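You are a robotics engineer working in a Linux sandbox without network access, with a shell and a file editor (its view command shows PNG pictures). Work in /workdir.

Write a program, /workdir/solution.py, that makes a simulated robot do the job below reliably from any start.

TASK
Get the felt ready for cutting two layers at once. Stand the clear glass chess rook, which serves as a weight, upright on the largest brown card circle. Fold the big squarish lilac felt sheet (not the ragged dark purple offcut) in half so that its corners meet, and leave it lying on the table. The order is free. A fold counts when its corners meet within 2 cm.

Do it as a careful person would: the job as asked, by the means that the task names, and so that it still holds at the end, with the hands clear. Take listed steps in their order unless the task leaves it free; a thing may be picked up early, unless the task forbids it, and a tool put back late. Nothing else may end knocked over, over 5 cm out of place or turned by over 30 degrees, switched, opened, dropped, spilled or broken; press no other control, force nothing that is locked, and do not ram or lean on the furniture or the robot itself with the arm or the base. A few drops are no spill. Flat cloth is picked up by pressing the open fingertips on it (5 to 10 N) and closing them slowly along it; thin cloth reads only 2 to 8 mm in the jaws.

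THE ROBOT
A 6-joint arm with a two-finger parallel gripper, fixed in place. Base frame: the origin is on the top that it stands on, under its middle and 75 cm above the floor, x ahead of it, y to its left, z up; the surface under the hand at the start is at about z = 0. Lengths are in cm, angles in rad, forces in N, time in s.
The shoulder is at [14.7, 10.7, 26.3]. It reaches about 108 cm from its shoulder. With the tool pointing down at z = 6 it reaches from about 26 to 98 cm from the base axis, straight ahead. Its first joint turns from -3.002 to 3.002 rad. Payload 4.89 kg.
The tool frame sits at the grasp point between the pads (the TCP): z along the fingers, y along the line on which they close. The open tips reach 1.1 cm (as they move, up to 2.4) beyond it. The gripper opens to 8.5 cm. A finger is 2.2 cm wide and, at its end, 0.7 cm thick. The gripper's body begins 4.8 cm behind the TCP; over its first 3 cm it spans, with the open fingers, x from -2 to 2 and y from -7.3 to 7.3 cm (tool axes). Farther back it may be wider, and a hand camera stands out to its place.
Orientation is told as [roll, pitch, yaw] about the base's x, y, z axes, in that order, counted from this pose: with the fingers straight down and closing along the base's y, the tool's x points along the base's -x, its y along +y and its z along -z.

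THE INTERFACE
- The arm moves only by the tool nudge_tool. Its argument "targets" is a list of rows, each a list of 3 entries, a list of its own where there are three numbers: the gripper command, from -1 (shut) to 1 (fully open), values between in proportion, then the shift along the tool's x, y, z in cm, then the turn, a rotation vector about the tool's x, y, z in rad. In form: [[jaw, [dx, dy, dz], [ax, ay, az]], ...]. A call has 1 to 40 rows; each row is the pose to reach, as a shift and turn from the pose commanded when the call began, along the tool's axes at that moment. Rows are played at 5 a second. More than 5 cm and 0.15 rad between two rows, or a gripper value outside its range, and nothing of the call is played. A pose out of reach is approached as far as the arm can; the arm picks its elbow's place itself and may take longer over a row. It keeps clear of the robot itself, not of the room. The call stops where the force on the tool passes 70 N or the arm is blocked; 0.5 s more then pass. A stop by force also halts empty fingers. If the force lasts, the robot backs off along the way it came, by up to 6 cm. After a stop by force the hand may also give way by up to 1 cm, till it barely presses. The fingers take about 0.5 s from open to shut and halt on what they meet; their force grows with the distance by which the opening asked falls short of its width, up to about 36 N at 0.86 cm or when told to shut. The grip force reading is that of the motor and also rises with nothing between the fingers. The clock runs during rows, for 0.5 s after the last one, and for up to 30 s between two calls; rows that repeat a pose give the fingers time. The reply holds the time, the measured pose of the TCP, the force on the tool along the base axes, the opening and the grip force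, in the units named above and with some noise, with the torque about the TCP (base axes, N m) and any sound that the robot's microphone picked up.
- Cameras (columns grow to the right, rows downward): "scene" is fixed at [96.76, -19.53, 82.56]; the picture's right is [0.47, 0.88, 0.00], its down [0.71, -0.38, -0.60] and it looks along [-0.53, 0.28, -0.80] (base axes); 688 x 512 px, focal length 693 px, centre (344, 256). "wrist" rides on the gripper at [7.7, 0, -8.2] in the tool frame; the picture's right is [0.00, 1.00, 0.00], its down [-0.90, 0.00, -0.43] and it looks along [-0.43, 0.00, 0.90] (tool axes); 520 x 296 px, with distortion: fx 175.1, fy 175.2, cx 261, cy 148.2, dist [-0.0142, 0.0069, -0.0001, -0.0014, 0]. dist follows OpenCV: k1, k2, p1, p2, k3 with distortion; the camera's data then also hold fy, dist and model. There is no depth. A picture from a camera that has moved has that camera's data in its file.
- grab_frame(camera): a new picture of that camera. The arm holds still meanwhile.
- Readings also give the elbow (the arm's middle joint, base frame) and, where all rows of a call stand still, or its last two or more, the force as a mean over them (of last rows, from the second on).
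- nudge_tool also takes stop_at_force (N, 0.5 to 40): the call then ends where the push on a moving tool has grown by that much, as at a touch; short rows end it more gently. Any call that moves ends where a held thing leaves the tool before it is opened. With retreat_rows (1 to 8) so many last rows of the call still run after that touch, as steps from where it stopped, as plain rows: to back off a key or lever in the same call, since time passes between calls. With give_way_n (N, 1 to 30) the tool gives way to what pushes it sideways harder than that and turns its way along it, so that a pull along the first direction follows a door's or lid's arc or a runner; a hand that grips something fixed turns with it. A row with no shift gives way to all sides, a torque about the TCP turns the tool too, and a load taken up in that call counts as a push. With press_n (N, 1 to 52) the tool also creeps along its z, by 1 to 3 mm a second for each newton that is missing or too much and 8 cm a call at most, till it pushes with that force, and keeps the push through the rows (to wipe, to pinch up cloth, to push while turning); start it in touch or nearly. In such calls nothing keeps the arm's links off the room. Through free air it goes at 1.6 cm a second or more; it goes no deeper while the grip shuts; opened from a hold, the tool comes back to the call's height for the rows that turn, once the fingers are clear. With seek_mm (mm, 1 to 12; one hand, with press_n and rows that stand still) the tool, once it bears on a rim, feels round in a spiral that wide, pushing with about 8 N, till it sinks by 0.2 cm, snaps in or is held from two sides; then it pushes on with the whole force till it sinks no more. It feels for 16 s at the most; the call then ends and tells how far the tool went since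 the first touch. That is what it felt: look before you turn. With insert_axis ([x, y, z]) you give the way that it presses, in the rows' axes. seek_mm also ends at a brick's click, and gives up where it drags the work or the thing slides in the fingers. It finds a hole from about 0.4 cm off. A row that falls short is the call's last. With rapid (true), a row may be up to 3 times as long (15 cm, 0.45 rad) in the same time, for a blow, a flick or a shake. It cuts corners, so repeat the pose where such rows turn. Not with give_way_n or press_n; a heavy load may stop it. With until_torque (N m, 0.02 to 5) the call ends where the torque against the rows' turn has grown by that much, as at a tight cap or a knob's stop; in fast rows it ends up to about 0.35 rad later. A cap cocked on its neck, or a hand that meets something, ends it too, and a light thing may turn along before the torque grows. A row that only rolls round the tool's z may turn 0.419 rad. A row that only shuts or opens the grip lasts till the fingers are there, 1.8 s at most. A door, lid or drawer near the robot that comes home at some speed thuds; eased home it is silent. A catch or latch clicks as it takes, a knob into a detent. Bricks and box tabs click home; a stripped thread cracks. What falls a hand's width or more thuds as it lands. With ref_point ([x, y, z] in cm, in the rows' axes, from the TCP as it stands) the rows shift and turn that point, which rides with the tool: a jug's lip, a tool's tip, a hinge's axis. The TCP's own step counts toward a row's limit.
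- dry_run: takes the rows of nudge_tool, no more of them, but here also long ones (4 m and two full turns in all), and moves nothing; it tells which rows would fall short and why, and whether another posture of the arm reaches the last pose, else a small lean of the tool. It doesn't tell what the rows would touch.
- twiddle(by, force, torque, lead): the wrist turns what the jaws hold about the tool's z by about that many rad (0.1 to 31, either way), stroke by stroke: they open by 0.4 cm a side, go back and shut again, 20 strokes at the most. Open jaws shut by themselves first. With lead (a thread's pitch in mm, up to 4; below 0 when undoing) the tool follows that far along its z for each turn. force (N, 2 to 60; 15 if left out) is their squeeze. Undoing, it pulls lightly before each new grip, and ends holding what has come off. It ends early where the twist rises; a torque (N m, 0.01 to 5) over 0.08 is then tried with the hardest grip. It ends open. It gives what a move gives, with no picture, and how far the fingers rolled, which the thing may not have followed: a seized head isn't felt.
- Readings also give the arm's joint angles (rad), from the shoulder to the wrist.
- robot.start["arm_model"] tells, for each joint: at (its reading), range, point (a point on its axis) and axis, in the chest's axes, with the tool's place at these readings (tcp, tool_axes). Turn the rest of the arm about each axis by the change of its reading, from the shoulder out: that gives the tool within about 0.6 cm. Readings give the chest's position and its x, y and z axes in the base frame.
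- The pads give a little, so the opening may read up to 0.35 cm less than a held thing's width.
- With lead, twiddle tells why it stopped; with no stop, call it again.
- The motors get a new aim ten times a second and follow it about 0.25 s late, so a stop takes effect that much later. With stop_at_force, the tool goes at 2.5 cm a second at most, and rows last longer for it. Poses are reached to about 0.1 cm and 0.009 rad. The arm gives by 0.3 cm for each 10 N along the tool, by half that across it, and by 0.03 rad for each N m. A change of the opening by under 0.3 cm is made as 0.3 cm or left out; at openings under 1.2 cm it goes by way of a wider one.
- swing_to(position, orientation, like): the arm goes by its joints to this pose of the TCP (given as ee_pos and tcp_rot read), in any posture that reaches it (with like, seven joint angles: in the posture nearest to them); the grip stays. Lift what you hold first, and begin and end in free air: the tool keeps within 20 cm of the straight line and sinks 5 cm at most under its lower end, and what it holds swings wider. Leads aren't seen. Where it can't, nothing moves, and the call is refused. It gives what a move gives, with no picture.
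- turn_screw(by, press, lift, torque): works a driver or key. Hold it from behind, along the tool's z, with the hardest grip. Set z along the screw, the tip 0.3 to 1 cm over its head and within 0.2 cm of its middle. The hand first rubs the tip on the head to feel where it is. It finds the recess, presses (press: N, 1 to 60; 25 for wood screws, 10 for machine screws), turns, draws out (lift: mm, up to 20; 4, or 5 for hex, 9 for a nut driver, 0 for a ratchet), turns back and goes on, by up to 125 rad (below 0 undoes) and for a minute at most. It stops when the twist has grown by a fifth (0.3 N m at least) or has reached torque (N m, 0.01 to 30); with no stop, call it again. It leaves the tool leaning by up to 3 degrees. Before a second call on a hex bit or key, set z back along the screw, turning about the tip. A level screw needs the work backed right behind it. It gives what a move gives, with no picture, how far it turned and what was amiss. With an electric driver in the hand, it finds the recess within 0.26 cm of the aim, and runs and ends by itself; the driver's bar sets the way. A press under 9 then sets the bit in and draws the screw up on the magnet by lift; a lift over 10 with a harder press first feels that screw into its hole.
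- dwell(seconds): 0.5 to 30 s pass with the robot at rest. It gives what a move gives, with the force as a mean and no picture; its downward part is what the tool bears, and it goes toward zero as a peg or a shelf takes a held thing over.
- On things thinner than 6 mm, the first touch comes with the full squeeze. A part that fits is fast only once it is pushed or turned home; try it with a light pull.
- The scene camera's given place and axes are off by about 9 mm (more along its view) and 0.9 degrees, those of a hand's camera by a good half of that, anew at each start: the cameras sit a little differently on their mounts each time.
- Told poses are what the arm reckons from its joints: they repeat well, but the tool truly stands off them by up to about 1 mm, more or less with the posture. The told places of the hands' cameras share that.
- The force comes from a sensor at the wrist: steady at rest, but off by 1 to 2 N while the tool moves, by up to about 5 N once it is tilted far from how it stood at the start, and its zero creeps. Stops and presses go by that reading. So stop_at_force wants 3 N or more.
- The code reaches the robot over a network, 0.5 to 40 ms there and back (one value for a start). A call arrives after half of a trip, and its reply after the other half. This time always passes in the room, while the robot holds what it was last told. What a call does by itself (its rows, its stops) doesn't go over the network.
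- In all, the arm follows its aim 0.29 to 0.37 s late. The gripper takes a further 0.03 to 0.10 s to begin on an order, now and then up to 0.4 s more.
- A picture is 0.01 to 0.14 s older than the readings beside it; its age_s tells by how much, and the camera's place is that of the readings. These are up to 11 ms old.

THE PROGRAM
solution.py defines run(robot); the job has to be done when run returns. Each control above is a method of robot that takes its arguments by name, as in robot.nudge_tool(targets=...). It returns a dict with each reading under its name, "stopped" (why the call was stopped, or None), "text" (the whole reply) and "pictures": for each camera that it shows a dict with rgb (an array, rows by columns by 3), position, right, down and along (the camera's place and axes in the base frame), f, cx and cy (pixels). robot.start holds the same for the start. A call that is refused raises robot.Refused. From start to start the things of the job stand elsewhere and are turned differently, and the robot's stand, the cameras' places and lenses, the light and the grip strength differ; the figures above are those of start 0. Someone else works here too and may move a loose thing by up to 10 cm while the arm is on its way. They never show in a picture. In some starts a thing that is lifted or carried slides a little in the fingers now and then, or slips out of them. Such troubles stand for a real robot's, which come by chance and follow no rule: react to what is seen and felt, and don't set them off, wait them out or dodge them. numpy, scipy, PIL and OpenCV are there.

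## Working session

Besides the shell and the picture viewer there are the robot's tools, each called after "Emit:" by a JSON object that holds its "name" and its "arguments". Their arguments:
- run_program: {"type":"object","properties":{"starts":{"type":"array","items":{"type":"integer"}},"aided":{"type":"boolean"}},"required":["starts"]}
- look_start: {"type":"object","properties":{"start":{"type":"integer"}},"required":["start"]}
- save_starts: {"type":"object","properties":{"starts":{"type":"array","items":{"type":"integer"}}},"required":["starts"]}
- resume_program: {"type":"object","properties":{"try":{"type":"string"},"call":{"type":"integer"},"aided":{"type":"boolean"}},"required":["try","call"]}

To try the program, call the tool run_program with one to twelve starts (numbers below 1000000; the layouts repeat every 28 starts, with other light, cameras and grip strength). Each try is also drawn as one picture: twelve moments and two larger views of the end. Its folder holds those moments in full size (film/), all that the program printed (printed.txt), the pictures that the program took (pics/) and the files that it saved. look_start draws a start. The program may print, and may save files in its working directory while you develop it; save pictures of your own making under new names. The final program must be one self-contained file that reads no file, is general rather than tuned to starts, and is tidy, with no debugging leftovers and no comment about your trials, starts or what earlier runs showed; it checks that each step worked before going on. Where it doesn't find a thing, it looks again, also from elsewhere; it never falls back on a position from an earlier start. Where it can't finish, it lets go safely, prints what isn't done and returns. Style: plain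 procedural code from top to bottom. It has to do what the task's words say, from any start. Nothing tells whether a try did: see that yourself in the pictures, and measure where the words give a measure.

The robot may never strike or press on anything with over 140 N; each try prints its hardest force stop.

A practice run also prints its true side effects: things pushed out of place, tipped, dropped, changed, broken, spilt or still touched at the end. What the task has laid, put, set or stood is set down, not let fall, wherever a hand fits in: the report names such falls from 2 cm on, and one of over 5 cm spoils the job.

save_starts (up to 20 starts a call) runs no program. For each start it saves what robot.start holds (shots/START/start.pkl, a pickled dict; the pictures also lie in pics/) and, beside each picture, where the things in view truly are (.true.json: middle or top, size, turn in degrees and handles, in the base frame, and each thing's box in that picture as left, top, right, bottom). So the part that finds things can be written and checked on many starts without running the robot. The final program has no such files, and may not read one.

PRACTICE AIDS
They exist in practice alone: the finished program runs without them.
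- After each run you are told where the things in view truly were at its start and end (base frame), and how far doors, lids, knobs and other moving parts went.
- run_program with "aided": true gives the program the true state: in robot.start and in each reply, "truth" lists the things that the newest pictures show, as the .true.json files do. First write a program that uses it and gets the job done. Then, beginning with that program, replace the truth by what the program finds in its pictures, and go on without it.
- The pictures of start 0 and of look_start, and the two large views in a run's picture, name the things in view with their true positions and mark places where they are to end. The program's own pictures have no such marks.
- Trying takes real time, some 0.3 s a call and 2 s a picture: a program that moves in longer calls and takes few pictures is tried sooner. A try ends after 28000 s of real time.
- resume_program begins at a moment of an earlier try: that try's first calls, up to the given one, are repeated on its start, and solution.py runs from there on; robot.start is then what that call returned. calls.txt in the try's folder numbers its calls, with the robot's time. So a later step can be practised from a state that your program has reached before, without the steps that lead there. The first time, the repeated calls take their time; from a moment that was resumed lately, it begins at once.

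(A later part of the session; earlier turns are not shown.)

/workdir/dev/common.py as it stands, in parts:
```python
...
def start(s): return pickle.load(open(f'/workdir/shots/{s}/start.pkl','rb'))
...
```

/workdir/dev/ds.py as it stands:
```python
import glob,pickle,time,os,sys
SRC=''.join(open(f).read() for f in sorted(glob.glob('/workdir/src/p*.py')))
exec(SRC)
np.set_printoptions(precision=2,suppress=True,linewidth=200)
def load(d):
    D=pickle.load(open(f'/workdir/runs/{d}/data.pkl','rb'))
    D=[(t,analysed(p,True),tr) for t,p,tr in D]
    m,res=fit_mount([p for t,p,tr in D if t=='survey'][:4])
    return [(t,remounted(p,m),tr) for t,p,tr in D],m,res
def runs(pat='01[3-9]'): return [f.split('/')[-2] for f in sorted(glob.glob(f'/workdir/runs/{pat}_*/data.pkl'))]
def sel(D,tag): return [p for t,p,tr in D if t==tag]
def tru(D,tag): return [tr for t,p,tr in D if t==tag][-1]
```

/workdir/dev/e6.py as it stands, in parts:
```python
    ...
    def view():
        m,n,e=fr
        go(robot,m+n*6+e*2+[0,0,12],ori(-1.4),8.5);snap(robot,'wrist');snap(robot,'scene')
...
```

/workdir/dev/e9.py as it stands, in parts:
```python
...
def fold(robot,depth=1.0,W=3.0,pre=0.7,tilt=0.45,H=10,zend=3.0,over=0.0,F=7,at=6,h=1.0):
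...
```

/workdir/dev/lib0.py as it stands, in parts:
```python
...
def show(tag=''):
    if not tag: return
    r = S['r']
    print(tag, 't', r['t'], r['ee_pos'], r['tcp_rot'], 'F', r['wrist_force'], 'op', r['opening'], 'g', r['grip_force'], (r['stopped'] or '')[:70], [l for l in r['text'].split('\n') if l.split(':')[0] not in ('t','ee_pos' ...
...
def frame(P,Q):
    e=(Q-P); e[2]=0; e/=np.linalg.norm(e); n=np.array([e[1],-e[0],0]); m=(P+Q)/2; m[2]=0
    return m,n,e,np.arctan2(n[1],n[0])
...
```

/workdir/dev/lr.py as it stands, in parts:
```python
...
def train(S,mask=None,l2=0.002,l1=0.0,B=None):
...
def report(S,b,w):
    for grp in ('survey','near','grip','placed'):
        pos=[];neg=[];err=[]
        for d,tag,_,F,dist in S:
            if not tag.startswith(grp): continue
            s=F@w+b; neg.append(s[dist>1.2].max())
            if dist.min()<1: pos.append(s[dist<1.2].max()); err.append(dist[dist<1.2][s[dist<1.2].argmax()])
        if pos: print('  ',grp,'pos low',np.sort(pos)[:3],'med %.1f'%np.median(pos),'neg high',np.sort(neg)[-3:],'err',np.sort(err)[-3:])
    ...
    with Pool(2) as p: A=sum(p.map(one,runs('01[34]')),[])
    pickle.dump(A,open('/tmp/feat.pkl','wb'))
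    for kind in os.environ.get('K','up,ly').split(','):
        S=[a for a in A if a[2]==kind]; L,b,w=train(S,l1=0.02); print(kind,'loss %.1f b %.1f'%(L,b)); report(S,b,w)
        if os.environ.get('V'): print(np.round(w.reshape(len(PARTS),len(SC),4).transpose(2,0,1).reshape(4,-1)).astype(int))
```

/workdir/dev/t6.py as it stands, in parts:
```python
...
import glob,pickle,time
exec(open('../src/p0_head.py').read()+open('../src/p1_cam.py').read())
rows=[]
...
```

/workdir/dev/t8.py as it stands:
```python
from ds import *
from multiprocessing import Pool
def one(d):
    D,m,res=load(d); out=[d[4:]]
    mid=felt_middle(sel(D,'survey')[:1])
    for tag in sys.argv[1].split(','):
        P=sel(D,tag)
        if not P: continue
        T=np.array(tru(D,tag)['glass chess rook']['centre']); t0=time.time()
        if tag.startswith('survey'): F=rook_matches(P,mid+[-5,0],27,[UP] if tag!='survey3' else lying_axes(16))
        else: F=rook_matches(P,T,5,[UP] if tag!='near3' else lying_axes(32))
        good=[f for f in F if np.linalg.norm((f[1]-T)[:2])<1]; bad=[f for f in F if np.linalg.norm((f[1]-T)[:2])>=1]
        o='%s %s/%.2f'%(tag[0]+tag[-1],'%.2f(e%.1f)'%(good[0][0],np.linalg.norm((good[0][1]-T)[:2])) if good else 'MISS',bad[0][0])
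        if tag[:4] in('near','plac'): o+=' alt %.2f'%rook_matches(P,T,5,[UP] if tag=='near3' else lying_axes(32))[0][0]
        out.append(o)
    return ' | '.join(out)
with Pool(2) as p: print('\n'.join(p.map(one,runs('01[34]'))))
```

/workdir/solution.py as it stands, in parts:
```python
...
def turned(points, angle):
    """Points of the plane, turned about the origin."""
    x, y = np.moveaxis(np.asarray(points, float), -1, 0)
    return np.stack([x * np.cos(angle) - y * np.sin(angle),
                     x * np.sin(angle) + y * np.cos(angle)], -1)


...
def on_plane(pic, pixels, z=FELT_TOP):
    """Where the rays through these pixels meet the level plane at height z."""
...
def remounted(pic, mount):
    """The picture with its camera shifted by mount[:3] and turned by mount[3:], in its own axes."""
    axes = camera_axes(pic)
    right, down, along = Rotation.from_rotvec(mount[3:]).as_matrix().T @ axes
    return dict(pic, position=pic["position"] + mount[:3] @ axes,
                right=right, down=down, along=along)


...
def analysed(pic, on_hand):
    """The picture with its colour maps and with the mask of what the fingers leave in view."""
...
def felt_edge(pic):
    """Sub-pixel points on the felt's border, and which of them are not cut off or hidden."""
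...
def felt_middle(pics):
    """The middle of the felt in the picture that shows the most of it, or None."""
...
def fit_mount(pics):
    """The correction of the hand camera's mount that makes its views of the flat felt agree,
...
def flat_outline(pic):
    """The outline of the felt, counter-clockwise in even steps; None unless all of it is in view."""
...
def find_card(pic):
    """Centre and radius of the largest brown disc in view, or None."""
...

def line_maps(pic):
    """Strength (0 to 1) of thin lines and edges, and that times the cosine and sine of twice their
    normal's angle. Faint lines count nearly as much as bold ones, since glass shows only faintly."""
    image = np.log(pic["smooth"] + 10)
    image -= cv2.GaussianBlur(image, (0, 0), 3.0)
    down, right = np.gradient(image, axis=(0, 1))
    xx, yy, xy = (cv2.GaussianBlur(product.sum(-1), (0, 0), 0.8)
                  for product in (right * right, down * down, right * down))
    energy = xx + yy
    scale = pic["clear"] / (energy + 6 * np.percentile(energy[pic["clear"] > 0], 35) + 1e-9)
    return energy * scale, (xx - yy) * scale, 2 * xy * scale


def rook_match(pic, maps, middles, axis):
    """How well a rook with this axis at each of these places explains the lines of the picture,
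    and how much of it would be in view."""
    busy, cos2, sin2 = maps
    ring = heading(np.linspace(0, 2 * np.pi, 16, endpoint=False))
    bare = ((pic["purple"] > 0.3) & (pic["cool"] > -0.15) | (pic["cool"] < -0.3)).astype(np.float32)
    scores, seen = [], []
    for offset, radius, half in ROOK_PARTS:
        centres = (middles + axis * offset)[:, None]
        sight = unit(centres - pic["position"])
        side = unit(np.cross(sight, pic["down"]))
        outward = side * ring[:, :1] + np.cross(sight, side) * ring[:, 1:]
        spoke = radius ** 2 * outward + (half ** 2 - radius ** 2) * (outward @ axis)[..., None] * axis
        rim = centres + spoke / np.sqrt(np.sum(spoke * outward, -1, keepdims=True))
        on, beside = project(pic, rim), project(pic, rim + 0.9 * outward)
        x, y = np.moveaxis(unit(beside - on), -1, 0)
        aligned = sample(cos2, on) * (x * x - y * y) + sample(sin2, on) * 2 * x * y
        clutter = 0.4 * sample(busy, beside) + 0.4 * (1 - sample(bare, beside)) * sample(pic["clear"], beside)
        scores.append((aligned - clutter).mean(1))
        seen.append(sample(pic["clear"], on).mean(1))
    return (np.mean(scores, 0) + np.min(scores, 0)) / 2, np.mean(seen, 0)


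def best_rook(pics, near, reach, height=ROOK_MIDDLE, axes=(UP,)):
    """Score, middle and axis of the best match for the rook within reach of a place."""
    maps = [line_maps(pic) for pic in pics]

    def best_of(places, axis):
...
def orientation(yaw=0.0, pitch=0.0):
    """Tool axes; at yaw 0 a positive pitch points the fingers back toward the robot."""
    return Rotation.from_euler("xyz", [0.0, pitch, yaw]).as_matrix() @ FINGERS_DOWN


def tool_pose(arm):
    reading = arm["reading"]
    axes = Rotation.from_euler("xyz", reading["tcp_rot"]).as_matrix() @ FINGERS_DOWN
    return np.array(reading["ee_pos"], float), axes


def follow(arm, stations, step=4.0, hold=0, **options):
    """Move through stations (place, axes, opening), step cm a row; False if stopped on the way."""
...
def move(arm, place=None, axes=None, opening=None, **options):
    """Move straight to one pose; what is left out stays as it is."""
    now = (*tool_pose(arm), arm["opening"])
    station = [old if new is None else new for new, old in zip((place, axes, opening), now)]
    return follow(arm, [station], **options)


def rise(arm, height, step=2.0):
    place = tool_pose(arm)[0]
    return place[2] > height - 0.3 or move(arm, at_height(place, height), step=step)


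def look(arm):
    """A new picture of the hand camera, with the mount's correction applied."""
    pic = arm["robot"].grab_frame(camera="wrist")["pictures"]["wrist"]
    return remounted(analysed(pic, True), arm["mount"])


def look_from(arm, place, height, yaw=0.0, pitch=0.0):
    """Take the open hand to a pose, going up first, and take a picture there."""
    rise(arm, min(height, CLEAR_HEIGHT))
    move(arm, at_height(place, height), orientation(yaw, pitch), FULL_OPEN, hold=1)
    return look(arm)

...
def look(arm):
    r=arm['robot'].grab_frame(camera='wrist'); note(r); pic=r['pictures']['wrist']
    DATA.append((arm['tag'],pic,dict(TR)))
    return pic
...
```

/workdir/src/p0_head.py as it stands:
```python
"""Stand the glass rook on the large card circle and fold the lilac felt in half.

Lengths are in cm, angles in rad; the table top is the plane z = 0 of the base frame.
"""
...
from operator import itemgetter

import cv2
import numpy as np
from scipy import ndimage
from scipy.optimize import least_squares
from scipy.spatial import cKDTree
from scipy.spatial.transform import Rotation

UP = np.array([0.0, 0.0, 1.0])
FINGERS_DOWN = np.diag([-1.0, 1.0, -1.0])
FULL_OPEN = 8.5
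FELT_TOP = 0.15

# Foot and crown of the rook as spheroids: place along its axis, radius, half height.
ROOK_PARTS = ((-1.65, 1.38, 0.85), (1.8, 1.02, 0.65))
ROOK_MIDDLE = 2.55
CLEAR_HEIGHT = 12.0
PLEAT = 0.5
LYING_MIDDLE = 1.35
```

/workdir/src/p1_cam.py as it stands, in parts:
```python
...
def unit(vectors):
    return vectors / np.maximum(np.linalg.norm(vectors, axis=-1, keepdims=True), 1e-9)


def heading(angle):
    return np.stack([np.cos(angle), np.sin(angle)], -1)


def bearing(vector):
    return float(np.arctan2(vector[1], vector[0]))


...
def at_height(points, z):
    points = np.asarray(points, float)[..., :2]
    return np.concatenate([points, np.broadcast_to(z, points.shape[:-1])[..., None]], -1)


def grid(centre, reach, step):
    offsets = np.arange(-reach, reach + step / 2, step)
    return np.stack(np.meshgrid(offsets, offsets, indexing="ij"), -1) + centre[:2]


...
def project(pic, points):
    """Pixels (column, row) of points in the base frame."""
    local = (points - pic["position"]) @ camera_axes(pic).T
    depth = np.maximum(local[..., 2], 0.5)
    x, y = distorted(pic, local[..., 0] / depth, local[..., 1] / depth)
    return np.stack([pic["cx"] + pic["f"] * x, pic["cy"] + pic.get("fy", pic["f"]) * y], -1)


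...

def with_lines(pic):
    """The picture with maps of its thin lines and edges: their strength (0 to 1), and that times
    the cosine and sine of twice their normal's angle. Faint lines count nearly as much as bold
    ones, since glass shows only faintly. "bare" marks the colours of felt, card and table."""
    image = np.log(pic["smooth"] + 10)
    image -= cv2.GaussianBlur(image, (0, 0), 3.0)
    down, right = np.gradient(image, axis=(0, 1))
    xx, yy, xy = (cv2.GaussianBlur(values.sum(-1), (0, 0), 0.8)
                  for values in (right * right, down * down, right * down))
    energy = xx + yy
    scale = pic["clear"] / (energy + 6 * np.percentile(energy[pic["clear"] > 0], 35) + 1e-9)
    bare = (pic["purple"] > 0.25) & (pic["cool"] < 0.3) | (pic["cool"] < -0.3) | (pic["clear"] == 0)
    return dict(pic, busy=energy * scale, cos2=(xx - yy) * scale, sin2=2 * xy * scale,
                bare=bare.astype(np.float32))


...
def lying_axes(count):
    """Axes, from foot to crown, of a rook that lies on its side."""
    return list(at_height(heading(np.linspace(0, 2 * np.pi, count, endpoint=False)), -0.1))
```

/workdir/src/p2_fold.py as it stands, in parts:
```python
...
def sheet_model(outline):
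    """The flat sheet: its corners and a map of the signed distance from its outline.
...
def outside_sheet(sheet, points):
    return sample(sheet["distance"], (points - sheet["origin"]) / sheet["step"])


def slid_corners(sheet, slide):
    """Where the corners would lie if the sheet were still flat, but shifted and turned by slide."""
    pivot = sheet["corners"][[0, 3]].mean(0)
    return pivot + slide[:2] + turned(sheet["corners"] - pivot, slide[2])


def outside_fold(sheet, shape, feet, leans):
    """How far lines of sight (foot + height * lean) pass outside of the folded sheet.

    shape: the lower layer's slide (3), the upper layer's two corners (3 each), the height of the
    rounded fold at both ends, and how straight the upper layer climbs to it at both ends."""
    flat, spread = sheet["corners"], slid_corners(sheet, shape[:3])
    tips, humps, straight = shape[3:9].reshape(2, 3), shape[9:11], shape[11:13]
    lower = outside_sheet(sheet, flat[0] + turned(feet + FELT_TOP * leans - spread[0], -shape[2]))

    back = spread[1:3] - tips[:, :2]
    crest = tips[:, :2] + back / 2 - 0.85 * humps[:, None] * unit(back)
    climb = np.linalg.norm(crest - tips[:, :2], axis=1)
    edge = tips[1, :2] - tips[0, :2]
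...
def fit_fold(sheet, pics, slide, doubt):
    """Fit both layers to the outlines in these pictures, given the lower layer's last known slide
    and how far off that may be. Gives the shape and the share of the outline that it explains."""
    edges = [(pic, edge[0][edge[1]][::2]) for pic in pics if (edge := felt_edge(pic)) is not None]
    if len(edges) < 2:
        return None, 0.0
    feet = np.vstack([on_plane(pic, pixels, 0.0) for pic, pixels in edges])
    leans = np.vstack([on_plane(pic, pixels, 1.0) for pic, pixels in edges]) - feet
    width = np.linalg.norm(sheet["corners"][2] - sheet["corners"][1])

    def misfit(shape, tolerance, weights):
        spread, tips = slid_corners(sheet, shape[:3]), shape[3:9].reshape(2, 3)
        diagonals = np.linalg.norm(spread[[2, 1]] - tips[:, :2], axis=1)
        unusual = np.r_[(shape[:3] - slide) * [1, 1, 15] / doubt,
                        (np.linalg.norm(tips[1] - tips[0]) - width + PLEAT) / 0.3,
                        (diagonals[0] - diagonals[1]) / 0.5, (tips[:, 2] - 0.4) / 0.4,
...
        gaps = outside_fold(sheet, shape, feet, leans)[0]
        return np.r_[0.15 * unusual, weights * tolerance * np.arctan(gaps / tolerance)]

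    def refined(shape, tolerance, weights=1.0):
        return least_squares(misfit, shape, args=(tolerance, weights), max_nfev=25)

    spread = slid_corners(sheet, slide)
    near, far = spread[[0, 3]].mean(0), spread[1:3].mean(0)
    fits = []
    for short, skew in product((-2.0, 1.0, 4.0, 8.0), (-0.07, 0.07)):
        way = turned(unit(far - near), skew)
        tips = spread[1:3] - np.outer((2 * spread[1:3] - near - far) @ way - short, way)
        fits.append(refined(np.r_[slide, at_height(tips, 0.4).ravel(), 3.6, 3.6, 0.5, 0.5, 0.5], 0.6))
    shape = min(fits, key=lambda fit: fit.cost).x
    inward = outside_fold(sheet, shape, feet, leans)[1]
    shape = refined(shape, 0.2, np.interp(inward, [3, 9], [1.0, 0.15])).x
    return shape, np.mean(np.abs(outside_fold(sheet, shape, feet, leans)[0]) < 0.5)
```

```bash
cd /workdir/dev; cat > lr2.py <<'E'
from lr import *
A=pickle.load(open('/tmp/feat.pkl','rb'))
def basis(parts,rim,share=False):
    B=[]
    for p in parts:
        for f,sc in ((0,rim),(1,rim),(2,rim),(0,[4]),(3,rim+[4])):
            b=np.zeros((3,5,4)); b[p,sc,f]=1/len(sc); B.append(b.ravel())
    return np.array(B).T
def job(a):
    import io,contextlib; o=io.StringIO()
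    parts,rim,kinds=a; B=basis(parts,rim)
    with contextlib.redirect_stdout(o):
        S=[a for a in A if a[2] in kinds]; L,b,w=train(S,B=B,l2=0.0007); print(parts,rim,kinds,'loss %.1f b %.1f'%(L,b),np.round(np.linalg.lstsq(B,w,rcond=None)[0]).reshape(-1,5).tolist())
        for k in kinds: report([a for a in S if a[2]==k],b,w)
    return o.getvalue()
with Pool(2) as p: print(''.join(p.map(job,[((0,1,2),[1,2,3],('up',)),((0,1,2),[1,2,3],('ly',)),((0,1,2),[1,2,3],('up','ly')),((0,2),[1,2,3],('up','ly'))])))
E
export OMP_NUM_THREADS=1; time python3 lr2.py
```

```text
(0, 1, 2) [1, 2, 3] ('up',) loss 10.4 b -13.9 [[10.0, 33.0, 5.0, -36.0, 24.0], [11.0, 18.0, -24.0, -16.0, -26.0], [34.0, 40.0, -17.0, -18.0, -5.0]]
   survey pos low [2.15 3.06 5.88] med 10.0 neg high [-4.45 -4.11 -2.83] err [0.25 0.25 0.28]
   near pos low [5.35 6.39 6.99] med 14.7 neg high [-8.15 -7.27 -4.19] err [0.25 0.25 0.28]
   grip pos low [ 8.11 11.09 11.32] med 19.2 neg high [-2.79 -2.55 -1.86] err [0.25 0.25 0.28]
   placed pos low [ 4.35 13.06 14.51] med 14.9 neg high [-11.72 -10.89 -10.65] err [0.14 0.2  0.22]
(0, 1, 2) [1, 2, 3] ('ly',) loss 7.4 b -20.8 [[22.0, 32.0, -14.0, -28.0, -13.0], [18.0, 14.0, -5.0, -12.0, -9.0], [31.0, 21.0, -8.0, -39.0, -5.0]]
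   survey pos low [1.31 1.75 3.86] med 5.4 neg high [-3.94 -3.75 -2.67] err [0.22 0.25 0.28]
   near pos low [6.26 7.3  7.39] med 9.4 neg high [-3.31 -2.9  -2.49] err [0.2  0.22 0.28]
(0, 1, 2) [1, 2, 3] ('up', 'ly') loss 16.4 b -17.8 [[23.0, 35.0, -15.0, -39.0, 20.0], [17.0, 22.0, -22.0, -24.0, -18.0], [43.0, 43.0, -17.0, -42.0, -4.0]]
   survey pos low [2.4  3.41 3.96] med 9.9 neg high [-5.16 -5.08 -3.39] err [0.25 0.25 0.28]
   near pos low [3.47 6.17 8.24] med 17.3 neg high [-9.19 -8.55 -5.24] err [0.22 0.25 0.28]
   grip pos low [11.12 12.86 13.06] med 23.9 neg high [-2.25 -2.11 -1.91] err [0.25 0.25 0.28]
   placed pos low [ 3.61 13.47 15.22] med 16.0 neg high [-16.12 -15.02 -13.22] err [0.14 0.2  0.22]
   survey pos low [0.84 2.42 4.71] med 6.0 neg high [-4.03 -3.98 -3.23] err [0.22 0.25 0.28]
   near pos low [7.67 8.03 8.22] med 11.2 neg high [-1.6  -1.53 -1.47] err [0.22 0.22 0.28]
(0, 2) [1, 2, 3] ('up', 'ly') loss 40.2 b -26.9 [[19.0, 46.0, -8.0, -51.0, 23.0], [49.0, 51.0, -5.0, -40.0, -31.0]]
   survey pos low [-0.12  0.88  1.3 ] med 8.0 neg high [-4.49 -3.28 -2.31] err [0.25 0.25 0.5 ]
   near pos low [4.72 4.94 5.02] med 17.6 neg high [-11.04  -9.32  -5.59] err [0.28 0.5  0.5 ]
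   grip pos low [13.08 13.57 13.88] med 22.7 neg high [-1.24 -0.2   1.88] err [0.28 0.5  0.5 ]
   placed pos low [ 3.8  14.75 20.98] med 22.0 neg high [-20.2  -20.16 -18.6 ] err [0.14 0.2  0.22]
   survey pos low [-1.93  3.11  4.18] med 5.7 neg high [-2.37 -2.24 -1.46] err [0.22 0.22 0.28]
   near pos low [ 9.14  9.9  10.69] med 12.5 neg high [-2.86 -2.01  0.88] err [0.22 0.28 0.28]

real	0m14.803s
user	0m24.663s
sys	0m0.413s
```

```bash
cd /workdir; python3 - <<'E'
s=open('src/p1_cam.py').read()
a=s.index('def with_lines')
s=s[:a]+'''def line_maps(pic):
    """Four maps: the strength (0 to 1) of thin lines and edges, that times the cosine and the sine
    of twice their normal's angle, and where the colour is not that of felt, card or table.
    Faint lines count nearly as much as bold ones, since glass shows only faintly."""
    image = np.log(pic["smooth"] + 10)
    image -= cv2.GaussianBlur(image, (0, 0), 3.0)
    down, right = np.gradient(image, axis=(0, 1))
    xx, yy, xy = (cv2.GaussianBlur(values.sum(-1), (0, 0), 0.8)
                  for values in (right * right, down * down, right * down))
    bare = (pic["purple"] > 0.25) & (pic["cool"] < 0.3) | (pic["cool"] < -0.3)
    grain = np.percentile((xx + yy)[bare], 35) if bare.any() else 1.0
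    lines = np.dstack([xx + yy, xx - yy, 2 * xy]) / (xx + yy + 6 * grain + 1e-9)[..., None]
    return (np.dstack([lines, ~bare]) * pic["clear"][..., None]).astype(np.float32)


def rook_match(pic, maps, middles, axis):
    """How well a rook with this axis at each of these places explains the lines of the picture,
    and how much of it would be in view. Lines round its parts speak for it; lines that all run one
    way, lines beside it and foreign colours speak against it."""
    ring = heading(np.linspace(0, 2 * np.pi, 20, endpoint=False))
    score = seen = 0.0
    for offset, radius, half, weight in ROOK_PARTS:
        centres = (middles + axis * offset)[:, None]
        sight = unit(centres - pic["position"])
        side = unit(np.cross(sight, pic["down"]))
        outward = side * ring[:, :1] + np.cross(sight, side) * ring[:, 1:]
        spoke = radius ** 2 * outward + (half ** 2 - radius ** 2) * (outward @ axis)[..., None] * axis
        rim = centres + spoke / np.sqrt(np.sum(spoke * outward, -1, keepdims=True))
        pixels = project(pic, rim).astype(np.float32)
        away = project(pic, rim + radius * outward).astype(np.float32) - pixels
        *band, beside = (cv2.remap(maps, pixels + share * away, None, cv2.INTER_LINEAR)
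                         for share in (-0.3, 0.0, 0.3, 0.8))
        busy, cos2, sin2, foreign = np.moveaxis(sum(band) / 3, -1, 0)
        x, y = np.moveaxis(unit(away), -1, 0)
        around = cos2 * (x * x - y * y) + sin2 * 2 * x * y
        score += weight * (np.mean(busy + 1.2 * (around - beside[..., 0]) - 0.2 * foreign, 1)
                           - 0.7 * np.hypot(cos2.mean(1), sin2.mean(1)))
        seen += weight * cv2.remap(pic["clear"], pixels, None, cv2.INTER_LINEAR).mean(1)
    return score, seen


def rook_matches(pics, near, reach, lying=False):
    """The three best matches (score, middle, axis from foot to crown) within reach of a place."""
    maps = [line_maps(pic) for pic in pics]

    def scored(places, angles):
        middles = at_height(places.reshape(-1, 2), LYING_MIDDLE if lying else ROOK_MIDDLE)
        matches = []
        for axis in at_height(heading(angles), -0.1) if lying else [UP]:
            score, seen = np.sum([rook_match(*view, middles, axis) for view in zip(pics, maps)], 0)
            score /= np.maximum(seen, 0.7 * len(pics))
            matches += [(value, middle, axis) for value, middle in zip(score, middles)]
        return matches

    rough = scored(grid(near, reach, 0.6 if lying else 0.4), np.arange(14) * np.pi / 7)
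    found = []
    while rough and len(found) < 3:
        _, middle, axis = max(rough, key=itemgetter(0))
        fine = scored(grid(middle, 0.5, 0.0625), bearing(axis) + np.linspace(-0.24, 0.24, 7))
        found.append(max(fine, key=itemgetter(0)))
        rough = [match for match in rough if np.abs(match[1] - middle).max() > 3.0]
    return sorted(found, key=itemgetter(0), reverse=True)
'''
open('src/p1_cam.py','w').write(s)
h=open('src/p0_head.py').read().replace('((-1.65, 1.38, 0.85), (1.8, 1.02, 0.65))','((-1.65, 1.38, 0.85, 0.32), (0.1, 0.65, 0.7, 0.23), (1.8, 1.02, 0.65, 0.45))')
open('src/p0_head.py','w').write(h)
t=open('dev/t8.py').read().replace("[UP] if tag!='survey3' else lying_axes(16)","tag=='survey3'").replace("[UP] if tag!='near3' else lying_axes(32)","tag=='near3'").replace("[UP] if tag=='near3' else lying_axes(32)","tag!='near3'")
open('dev/t8.py','w').write(t)
E
cd dev; export OMP_NUM_THREADS=1; time python3 t8.py survey,survey2,survey3,near,near2,near3,grip,grip1,placed | sed 's/0\././g'
```

```text
start0 | sy .35(e.1)/.19 | nr .44(e.1)/-.01 alt .14 | gp .61(e.2)/.19 | pd .41(e.3)/.04 alt .14
start1 | sy .48(e.1)/.15 | nr .54(e.1)/.07 alt .18 | gp .67(e.1)/.20 | pd .56(e.1)/.05 alt .20
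start10 | sy .45(e.2)/.14 | nr .50(e.2)/-.01 alt .12 | gp .65(e.2)/.21 | pd .45(e.2)/.05 alt .19
start2 | sy .49(e.1)/.10 | nr .49(e.1)/.06 alt .19 | gp .59(e.1)/.14 | pd .56(e.0)/.06 alt .20
start7 | sy .29(e.1)/.13 | nr .34(e.0)/.03 alt .09 | gp .54(e.3)/.13 | pd .46(e.2)/.09 alt .19
start9 | sy .35(e.1)/.20 | nr .36(e.2)/.02 alt .12 | gp .51(e.2)/.29 | pd .29(e.2)/.03 alt .12
start11 | sy .25(e.2)/.09 | s2 .37(e.1)/.10 | s3 .32(e.1)/.15 | nr .40(e.1)/.03 alt .18 | n2 .35(e.2)/-.01 alt .06 | n3 .41(e.1)/.15 alt .15 | g1 .38(e.1)/.13
start12 | sy .41(e.1)/.17 | s2 .38(e.1)/.19 | s3 .42(e.1)/.21 | nr .50(e.3)/.03 alt .15 | n2 .30(e.2)/.02 alt .01 | n3 .44(e.1)/.17 alt .18 | g1 .41(e.2)/.21
start13 | sy .34(e.1)/.16 | s2 .33(e.1)/.22 | s3 .32(e.1)/.18 | nr .49(e.1)/.02 alt .22 | n2 .37(e.2)/-.01 alt .10 | n3 .35(e.1)/.14 alt .12 | g1 .40(e.1)/.15
start14 | sy .33(e.2)/.16 | s2 .38(e.2)/.16 | s3 .32(e.3)/.17 | nr .45(e.1)/.02 alt .10 | n2 .46(e.1)/.03 alt .15 | n3 .46(e.2)/.19 alt .22 | g1 .56(e.2)/.20
start15 | sy .33(e.2)/.07 | s2 .35(e.2)/.12 | s3 .37(e.2)/.10 | nr .40(e.3)/.04 alt .08 | n2 .44(e.2)/.02 alt .13 | n3 .52(e.2)/.20 alt .20 | g1 .56(e.1)/.25
start16 | sy .49(e.2)/.16 | s2 .42(e.3)/.14 | s3 .35(e.3)/.18 | nr .52(e.2)/-.01 alt .21 | n2 .50(e.3)/.02 alt .14 | n3 .43(e.2)/.17 alt .18 | g1 .61(e.2)/.22
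start17 | sy .29(e.3)/.18 | s2 .49(e.0)/.18 | s3 .26(e.2)/.07 | nr .41(e.3)/.04 alt .09 | n2 .43(e.2)/-.03 alt .07 | n3 .38(e.1)/.15 alt .09 | g1 .44(e.4)/.09
start18 | sy .40(e.2)/.11 | s2 .36(e.3)/.12 | s3 .34(e.1)/.17 | nr .55(e.3)/.01 alt .23 | n2 .47(e.2)/-.03 alt .15 | n3 .46(e.2)/.17 alt .20 | g1 .58(e.3)/.28
real	1m4.024s
user	1m49.577s
sys	0m11.448s
```

```bash
cd /workdir; cat > src/p0_head.py <<'E'
"""Stand the glass rook on the large card circle, then fold the lilac felt in half.

Lengths are in cm, angles in rad; the table top is the plane z = 0 of the base frame.
"""
from itertools import permutations, product
from operator import itemgetter

import cv2
import numpy as np
from scipy import ndimage
from scipy.optimize import least_squares
from scipy.spatial import cKDTree
from scipy.spatial.transform import Rotation

UP = np.array([0.0, 0.0, 1.0])
FINGERS_DOWN = np.diag([-1.0, 1.0, -1.0])
FULL_OPEN = 8.5
SHUT_TIPS = 2.4        # how far the shut fingers reach beyond the TCP
HALF_FINGER = 1.1
CLEAR_HEIGHT = 12.5    # of the TCP, for moves across the work

# Foot, stem and crown of the rook as spheroids:
# place along its axis, radius, half height, and weight in a match.
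ROOK_PARTS = ((-1.65, 1.38, 0.85, 0.32), (0.1, 0.65, 0.7, 0.23), (1.8, 1.02, 0.65, 0.45))
CROWN = ROOK_PARTS[-1][0]
ROOK_MIDDLE = 2.55     # height of its middle when it stands
LYING_MIDDLE = 1.35    # and when it lies on its side
ROOK_SCORE = 0.24      # least score of a match that counts as the rook
ROOK_OPENING = 5.5

FELT_TOP = 0.15
PLEAT = 0.5            # by which a pinch shortens an edge and draws its middle in
HUMP = 3.6             # usual height of the rounded fold
FOLD_LIMIT = 2.0       # allowed gap between corners
E
python3 - <<'E'
s=open('src/p2_fold.py').read()
s=s.replace('''rounded fold at both ends, and how straight the upper layer climbs to it at both ends."""''','''rounded fold at both ends (2), how straight the upper layer climbs to it there (2), and how far
    the middle of the pinched edge is drawn in. Also gives each line's distance from that edge."""''')
s=s.replace('(tips[:, 2] - 0.4) / 0.4','(tips[:, 2] - 0.3) / 0.25').replace('(shape[9:11] - 3.6) / 0.8, (shape[11:] - 0.5) / [0.4, 0.4, 0.1]]','(shape[9:] - usual) / [0.8, 0.8, 0.4, 0.4, 0.1]]').replace('3.6, 3.6, 0.5, 0.5, 0.5]','usual]')
s=s.replace('''sheet["corners"][1])

    def misfit''','''sheet["corners"][1])
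    usual = [HUMP, HUMP, 0.5, 0.5, PLEAT]

    def misfit''')
a=s.index('    inward = outside_fold(sheet, shape, feet, leans)[1]')
s=s[:a]+'''    weights = np.interp(outside_fold(sheet, shape, feet, leans)[1], [3, 9], [1.0, 0.15])
    shape = refined(shape, 0.2, weights).x
    return shape, np.mean(np.abs(outside_fold(sheet, shape, feet, leans)[0]) * weights < 0.25)
'''
open('src/p2_fold.py','w').write(s)
E
cat > src/p4_rook.py <<'E'


def look_down_on(arm, place, height=20.0):
    return look_from(arm, place + [8.0, 0.0], height, pitch=0.3)


def lookouts():
    """Places round the robot to search from."""
    return list(52.0 * heading(np.array([0.0, 0.55, -0.55, -1.1, 1.1])))


def locate_felt(arm, guess):
    """The middle of the felt, sought first at the guess and then round the robot; or None."""
    for place, height in [(guess, 22.0)] + [(place, 30.0) for place in lookouts()]:
        middle = None if place is None else felt_middle([look_down_on(arm, place, height)])
        if middle is not None:
            return middle
    return None


def survey(arm, place):
    """Pictures of a place and its surroundings: from above, from both sides and from the front."""
    return [look_down_on(arm, place),
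            look_from(arm, place + [0.0, -4.0], 15.0, yaw=1.57),
            look_from(arm, place + [-14.0, 0.0], 19.0, pitch=0.3),
            look_from(arm, place + [0.0, 4.0], 15.0, yaw=-1.57)]


# ---------------------------------------------------------------- standing the rook on the card

def locate_card(arm, pics):
    """The largest card circle in these pictures, else in new ones from round the robot; or None."""
    discs = [disc for pic in pics if (disc := find_card(pic))]
    if not discs:
        discs = [disc for place in lookouts() if (disc := find_card(look_down_on(arm, place, 30.0)))]
    return max(discs, key=itemgetter(1), default=None)


def close_ups(arm, place):
    """Two slanting views of a place; glass shows best at a slant."""
    return [look_from(arm, place[:2] - 3.5 * heading(yaw), CLEAR_HEIGHT - 1, yaw, -0.25)
            for yaw in (-0.7, 0.2)]


def rook_in(pics, place, reach):
    """Middle and axis of the rook, standing or lying, if these close-ups show it; or None."""
    match = rook_matches(pics, place, reach)[0]
    if match[0] < 1.4 * ROOK_SCORE:
        match = max(match, rook_matches(pics, place, reach, lying=True)[0], key=itemgetter(0))
    return match[1:] if match[0] > ROOK_SCORE else None


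def locate_rook(arm, pics, place):
    """Go through the likely places in a survey until a close look shows the rook; or None."""
    for lying in (False, True):
        for score, middle, _ in rook_matches(pics, place, 30.0, lying):
            if score > 0.7 * ROOK_SCORE and (rook := rook_in(close_ups(arm, middle), middle, 5.0)):
                return rook
    return None


def crown_pose(crown, yaw, pitch, lying):
    """The tool's pose for holding the rook's crown at a place; a lying rook is held at the tips."""
    axes = orientation(yaw, pitch)
    return crown - axes[:, 2] * (1.8 if lying else 0.1), axes


def grip_rook(arm, middle, axis, yaw, pitch):
    """Go down round the crown, looking again on the way, and shut; True if the crown is held."""
    lying = axis[2] < 0.5
    above = at_height(middle, CLEAR_HEIGHT)
    follow(arm, [(above, orientation(share * yaw, pitch), ROOK_OPENING) for share in (0.5, 1.0)])
    for gap in (3.0, 0.0):
        place, axes = crown_pose(middle + CROWN * axis, yaw, pitch, lying)
        if not follow(arm, [(place + up * UP, axes, ROOK_OPENING) for up in (gap + 3.0, gap)],
                      step=0.5, stop_at_force=4):
            return False
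        score, seen, axis = rook_matches([look(arm)], middle, 2.4, lying)[0]
        if score < ROOK_SCORE or np.linalg.norm(seen - middle) > 0.9 + gap:
            return False
        middle = seen
    move(arm, opening=0.0, step=1.5, hold=2)
    return 1.5 < arm["reading"]["opening"] < 2.5


def let_go(arm):
    """Lower what the hand may hold until it stands, then open and go up."""
    if arm["opening"] == 0.0 and arm["reading"]["opening"] > 1.0:
        for force in (4, 3):
            move(arm, at_height(tool_pose(arm)[0], 3.5), step=0.2, stop_at_force=force)
    move(arm, opening=max(arm["opening"], ROOK_OPENING), step=1.0)
    rise(arm, CLEAR_HEIGHT)


def carry_rook(arm, rook, goal, felt):
    """Take the rook to the goal, low over felt and card, and set it down on its foot. A lying rook
    is turned upright there, with the wrist over the felt, where nothing is in its way."""
    middle, axis = rook
    lying = axis[2] < 0.5
    yaw, end_yaw, pitches = 0.0, 0.0, (0.0, 0.0, 0.0)
    if lying:
        yaw, end_yaw, pitches = np.clip(bearing(-axis), -2.9, 2.7), bearing(felt - goal), (-0.3, 0.3, 1.3)
    if grip_rook(arm, middle, axis, yaw, pitches[0]):
        lane = felt - goal
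        on_lane = goal + lane * np.clip(0.7 * (middle[:2] - goal) @ lane / (lane @ lane), 0, 1)
        route = [(middle, yaw, pitches[1]), (on_lane, (yaw + end_yaw) / 2, pitches[1]),
                 (goal, end_yaw, pitches[1]), (goal, end_yaw, pitches[2])]
        follow(arm, [(*crown_pose(at_height(place, ROOK_MIDDLE + CROWN + 1.5), *angles, lying), 0.0)
                     for place, *angles in route], step=1.5)
    let_go(arm)


def rook_stands_on_card(arm, card):
    """Look whether the rook stands upright near the middle of the card."""
    card = find_card(look_from(arm, card[0] + [3.0, 0.0], 15.0))
    rook = card and rook_in(close_ups(arm, card[0]), card[0], 4.0)
    return bool(rook) and rook[1][2] > 0.5 and np.linalg.norm(rook[0][:2] - card[0]) < 2.0


def stand_rook(arm, felt, pics=None):
    """Stand the rook on the largest card circle; gives that circle, or None if it didn't work."""
    for shift in ((0, 0), (-5, 0), (-12, 3), (5, 3), (-5, -5), (0, 0)):
        pics = pics or survey(arm, felt + shift)
        card = locate_card(arm, pics)
        rook = card and locate_rook(arm, pics, 0.7 * felt + 0.3 * card[0])
        if rook:
            carry_rook(arm, rook, card[0], felt)
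            if rook_stands_on_card(arm, card):
                return card
        pics = None
    return None
E
cat > src/p5_do.py <<'E'


# ---------------------------------------------------------------- folding the felt

def whole_outline(arm, felt):
    """The outline of the felt as it lies now, seen from above; or None."""
    for height in (20.0, 22.0, 28.0):
        pic = look_down_on(arm, felt, height)
        outline = flat_outline(pic)
        if outline is not None:
            return outline
        felt = locate_felt(arm, felt_middle([pic]))
        if felt is None:
            break
    return None


def sheet_is_there(arm, sheet):
    """Look whether the flat sheet still lies as it was measured."""
    pic = look(arm)
    edge = felt_edge(pic)
    return (edge is not None and edge[1].sum() > 50
            and np.mean(np.abs(outside_sheet(sheet, on_plane(pic, edge[0][edge[1]]))) < 0.5) > 0.8)


def turn_over(arm, sheet, effort):
    """Pinch the middle of the far edge and lay it on the near edge. With more effort (0 to 1) the
    pinch is wider, firmer and farther in. True if the felt stayed in the fingers to the end."""
    near, far = sheet["corners"][[0, 3]].mean(0), sheet["corners"][1:3].mean(0)
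    way, lean, width = unit(far - near), 0.7, 3.0 + effort

    def tips_at(tips, pitch):
        axes = orientation(bearing(way), pitch)
        return tips - SHUT_TIPS * axes[:, 2], axes

    begin = at_height(far - way * (0.8 + 0.6 * effort + HALF_FINGER * np.cos(lean)),
                      HALF_FINGER * np.sin(lean))
    place, axes = tips_at(begin, lean)
    if not (move(arm, place + 4 * UP, axes, FULL_OPEN, hold=1) and sheet_is_there(arm, sheet)):
        return False
    move(arm, opening=width)
    move(arm, place + 0.8 * UP, step=1.5)
    move(arm, place - UP, step=0.2, stop_at_force=3)
    press = {"press_n": 7 + 2 * effort, "insert_axis": (axes.T @ -UP).tolist()}
    move(arm, hold=3, **press)
    if not move(arm, opening=0.0, step=0.3, hold=5, **press):
        move(arm, hold=5, **press)

    arc = []
    for angle in np.linspace(0.1, np.pi, 30):
        tips = begin + (at_height(near, 3.0) - begin) * (1 - np.cos(angle)) / 2
        tips[2] += 0.44 * np.linalg.norm(far - near) * np.sin(angle)
        arc.append((*tips_at(tips, np.interp(angle, [0, 1.6], [lean, -0.45])), 0.0))
    held = arm["reading"]["opening"] > 0.07 and follow(arm, arc, step=2.5)
    move(arm, opening=width, step=0.6)
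    rise(arm, 9.5, step=1.0)
    return held


def measure_fold(arm, sheet, slide, doubt):
    """The shape of the folded sheet from views of both pairs of corners, or None if unclear."""
    for height in (8.5, 11.0):
        spread = slid_corners(sheet, slide)
        near, far = spread[[0, 3]].mean(0), spread[1:3].mean(0)
        yaw = bearing(far - near)
        pics = [look_from(arm, place + turned(offset, yaw), height, yaw) for place, offset in
                ((spread[0], (6.5, -2.5)), (spread[3], (6.5, 4.0)), (near, (3.0, 0.0)))]
        shape, explained = fit_fold(sheet, pics, slide, doubt)
        if explained > 0.85:
            return shape
        middle = felt_middle(pics)
        if middle is not None:
            slide = slide + np.r_[middle - (0.76 * near + 0.24 * far), 0.0]
        doubt = 3.0
    return None


def corner_gaps(sheet, shape):
    """From each lower corner to the upper one that should meet it."""
    return shape[3:9].reshape(2, 3) - at_height(slid_corners(sheet, shape[:3])[[0, 3]], FELT_TOP)


def upper_layer(sheet, shape):
    """The middle of the upper layer's free edge, and the bearing and distance of the fold from it."""
    edge = shape[3:9].reshape(2, 3)[:, :2].mean(0)
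    back = slid_corners(sheet, shape[:3])[1:3].mean(0) - edge
    return edge, bearing(back), np.linalg.norm(back) / 2


def best_shift(sheet, shape):
    """The shift of the upper edge, toward the fold and sideways, that leaves the larger gap least.
    Sideways, the layer can only swing about the middle of the fold."""
    edge, yaw, length = upper_layer(sheet, shape)
    shifts = grid(np.zeros(2), 6.0, 0.05).reshape(-1, 2)
    levers = shape[3:9].reshape(2, 3)[:, :2] - edge - length * heading(yaw)
    moves = (shifts[:, :1, None] * heading(yaw)
             + shifts[:, 1:, None] / length * turned(levers, -np.pi / 2))
    gaps = np.linalg.norm(corner_gaps(sheet, shape) + at_height(moves, 0.0), axis=-1)
    return shifts[np.argmin(np.sum(gaps ** 6, 1))]


def stroke(arm, sheet, shape, shift):
    """Shift the upper layer with the open fingertips, which dent it but stay off the lower one."""
    edge, yaw, length = upper_layer(sheet, shape)
    begin = edge + heading(yaw) * length / 2
    move(arm, at_height(begin, 8.0), orientation(yaw), 7.5)
    if move(arm, at_height(begin, 2.5), step=1.0):
        move(arm, at_height(begin + turned(shift * [1.0, 0.5], yaw), 2.5),
             orientation(yaw - shift[1] / length), step=0.3)
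    rise(arm, 8.5, step=1.0)


def match_corners(arm, sheet, shape):
    """Stroke the upper layer until the corners meet with room to spare; gives the last shape."""
    wanted, extra = np.zeros(2), np.zeros(2)
    for count, spare in enumerate(np.linspace(0.45, 0.1, 12)):
        if shape is None or widest_gap(sheet, shape) < FOLD_LIMIT - spare:
            break
        before, wanted = wanted, best_shift(sheet, shape)
        # What a stroke left undone is partly added to the next. The first one also flattens the
        # fold, which by itself pushes the edge on.
        extra = np.where(wanted * before > 0, np.clip(extra + 0.5 * wanted, -1.5, 1.5), 0.0)
        shift = wanted + np.clip(wanted, -0.25, 0.25) + extra + [0.0 if count else 0.8, 0.0]
        stroke(arm, sheet, shape, np.clip(shift, -3.0, 3.0))
        shape = measure_fold(arm, sheet, shape[:3], 0.2)
    return shape


def widest_gap(sheet, shape):
    return np.linalg.norm(corner_gaps(sheet, shape), axis=1).max()


def fold_felt(arm, felt):
    """Fold the sheet in half; gives the wider gap between its corners, infinite without a fold."""
    outline = whole_outline(arm, felt)
    for effort in (0.0, 0.0, 0.5, 1.0, 0.5, 1.0):
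        if outline is None:
            break
        sheet, flat_area = sheet_model(outline), cv2.contourArea(outline.astype(np.float32))
        shape = turn_over(arm, sheet, effort) and measure_fold(arm, sheet, np.zeros(3), 1.5)
        if shape is None or shape is False:
            outline = whole_outline(arm, outline.mean(0))
            if outline is None or cv2.contourArea(outline.astype(np.float32)) > 0.85 * flat_area:
                continue
            shape = measure_fold(arm, sheet, np.zeros(3), 1.5)
        shape = match_corners(arm, sheet, shape)
        return np.inf if shape is None else widest_gap(sheet, shape)
    return np.inf


# ---------------------------------------------------------------- the job

def run(robot):
    arm = {"robot": robot, "reading": robot.start, "opening": FULL_OPEN, "mount": np.zeros(6)}
    card, gap = None, np.inf
    try:
        felt = locate_felt(arm, felt_middle([analysed(pic, name == "wrist")
                                             for name, pic in robot.start["pictures"].items()]))
        if felt is not None:
            pics = survey(arm, felt)
            arm["mount"], _ = fit_mount(pics)
            card = stand_rook(arm, felt, [remounted(pic, arm["mount"]) for pic in pics])
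        if card:
            gap = fold_felt(arm, felt)
            if not rook_stands_on_card(arm, card):
                card = stand_rook(arm, felt)
    except robot.Refused as refusal:
        print("The robot refused a move:", refusal)
    let_go(arm)
    move(arm, at_height(tool_pose(arm)[0], 22.0), orientation(), FULL_OPEN)
    print("The rook stands on the large card circle." if card
          else "Not done: the rook is not standing on the large card circle.")
    print(f"The felt is folded; its corners meet within {gap:.1f} cm." if gap < FOLD_LIMIT
          else "Not done: the felt is not folded with its corners meeting.")
E
cat > dev/hook.py <<'E'


# ---- dev hooks
import pickle
np.set_printoptions(precision=2,suppress=True,linewidth=200)
DATA=[];STACK=['run']
def _wrap(name,show=None):
    f=globals()[name]
    def g(*a,**k):
        STACK.append(name)
        try: r=f(*a,**k)
        finally: STACK.pop()
        if show:
            t=show(r,*a,**k)
            if t: print(t,end=' | ')
        return r
    globals()[name]=g
def _pic(p): return {k:v for k,v in p.items() if k not in('smooth','purple','cool','clear')}
_wrap('look',lambda r,arm:DATA.append(('/'.join(STACK),_pic(r))))
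for n in('survey','close_ups','whole_outline','measure_fold'): _wrap(n)
_wrap('fit_mount',lambda r,p:'cal %.2f'%r[1])
_wrap('rook_matches',lambda r,p,near,reach,lying=False:'%s%.2f%s'%('L' if lying else 'R',r[0][0],'/%.2f'%r[1][0] if reach>9 else '')+('@%.1f,%.1f'%tuple(r[0][1][:2]) if reach>3 else ''))
_wrap('grip_rook',lambda r,arm,*a:'grip %s %.2f'%(r,arm['reading']['opening']))
_wrap('follow',lambda r,arm,st,*a,**k:(not r and 'stop_at_force' not in k) and 'STOP %s %s %s'%(STACK[-1],arm['reading']['ee_pos'],arm['reading']['stopped'][:60]))
_wrap('rook_stands_on_card',lambda r,*a:'oncard %s'%r)
_wrap('sheet_is_there',lambda r,*a:not r and 'SHEET MOVED')
_wrap('turn_over',lambda r,*a:'turn %s'%r)
_wrap('fit_fold',lambda r,sh,*a:'fit None' if r[0] is None else 'q%.2f %s'%(r[1],np.linalg.norm(corner_gaps(sh,r[0]),axis=1)))
_wrap('stroke',lambda r,arm,sh,shape,s:'st %s'%s)
_run=run
def run(robot):
    try: _run(robot)
    finally: pickle.dump(DATA,open('looks.pkl','wb'))
E
cat src/p*.py dev/hook.py > solution.py; python3 -c "import solution"
```

```text
(no output)
```

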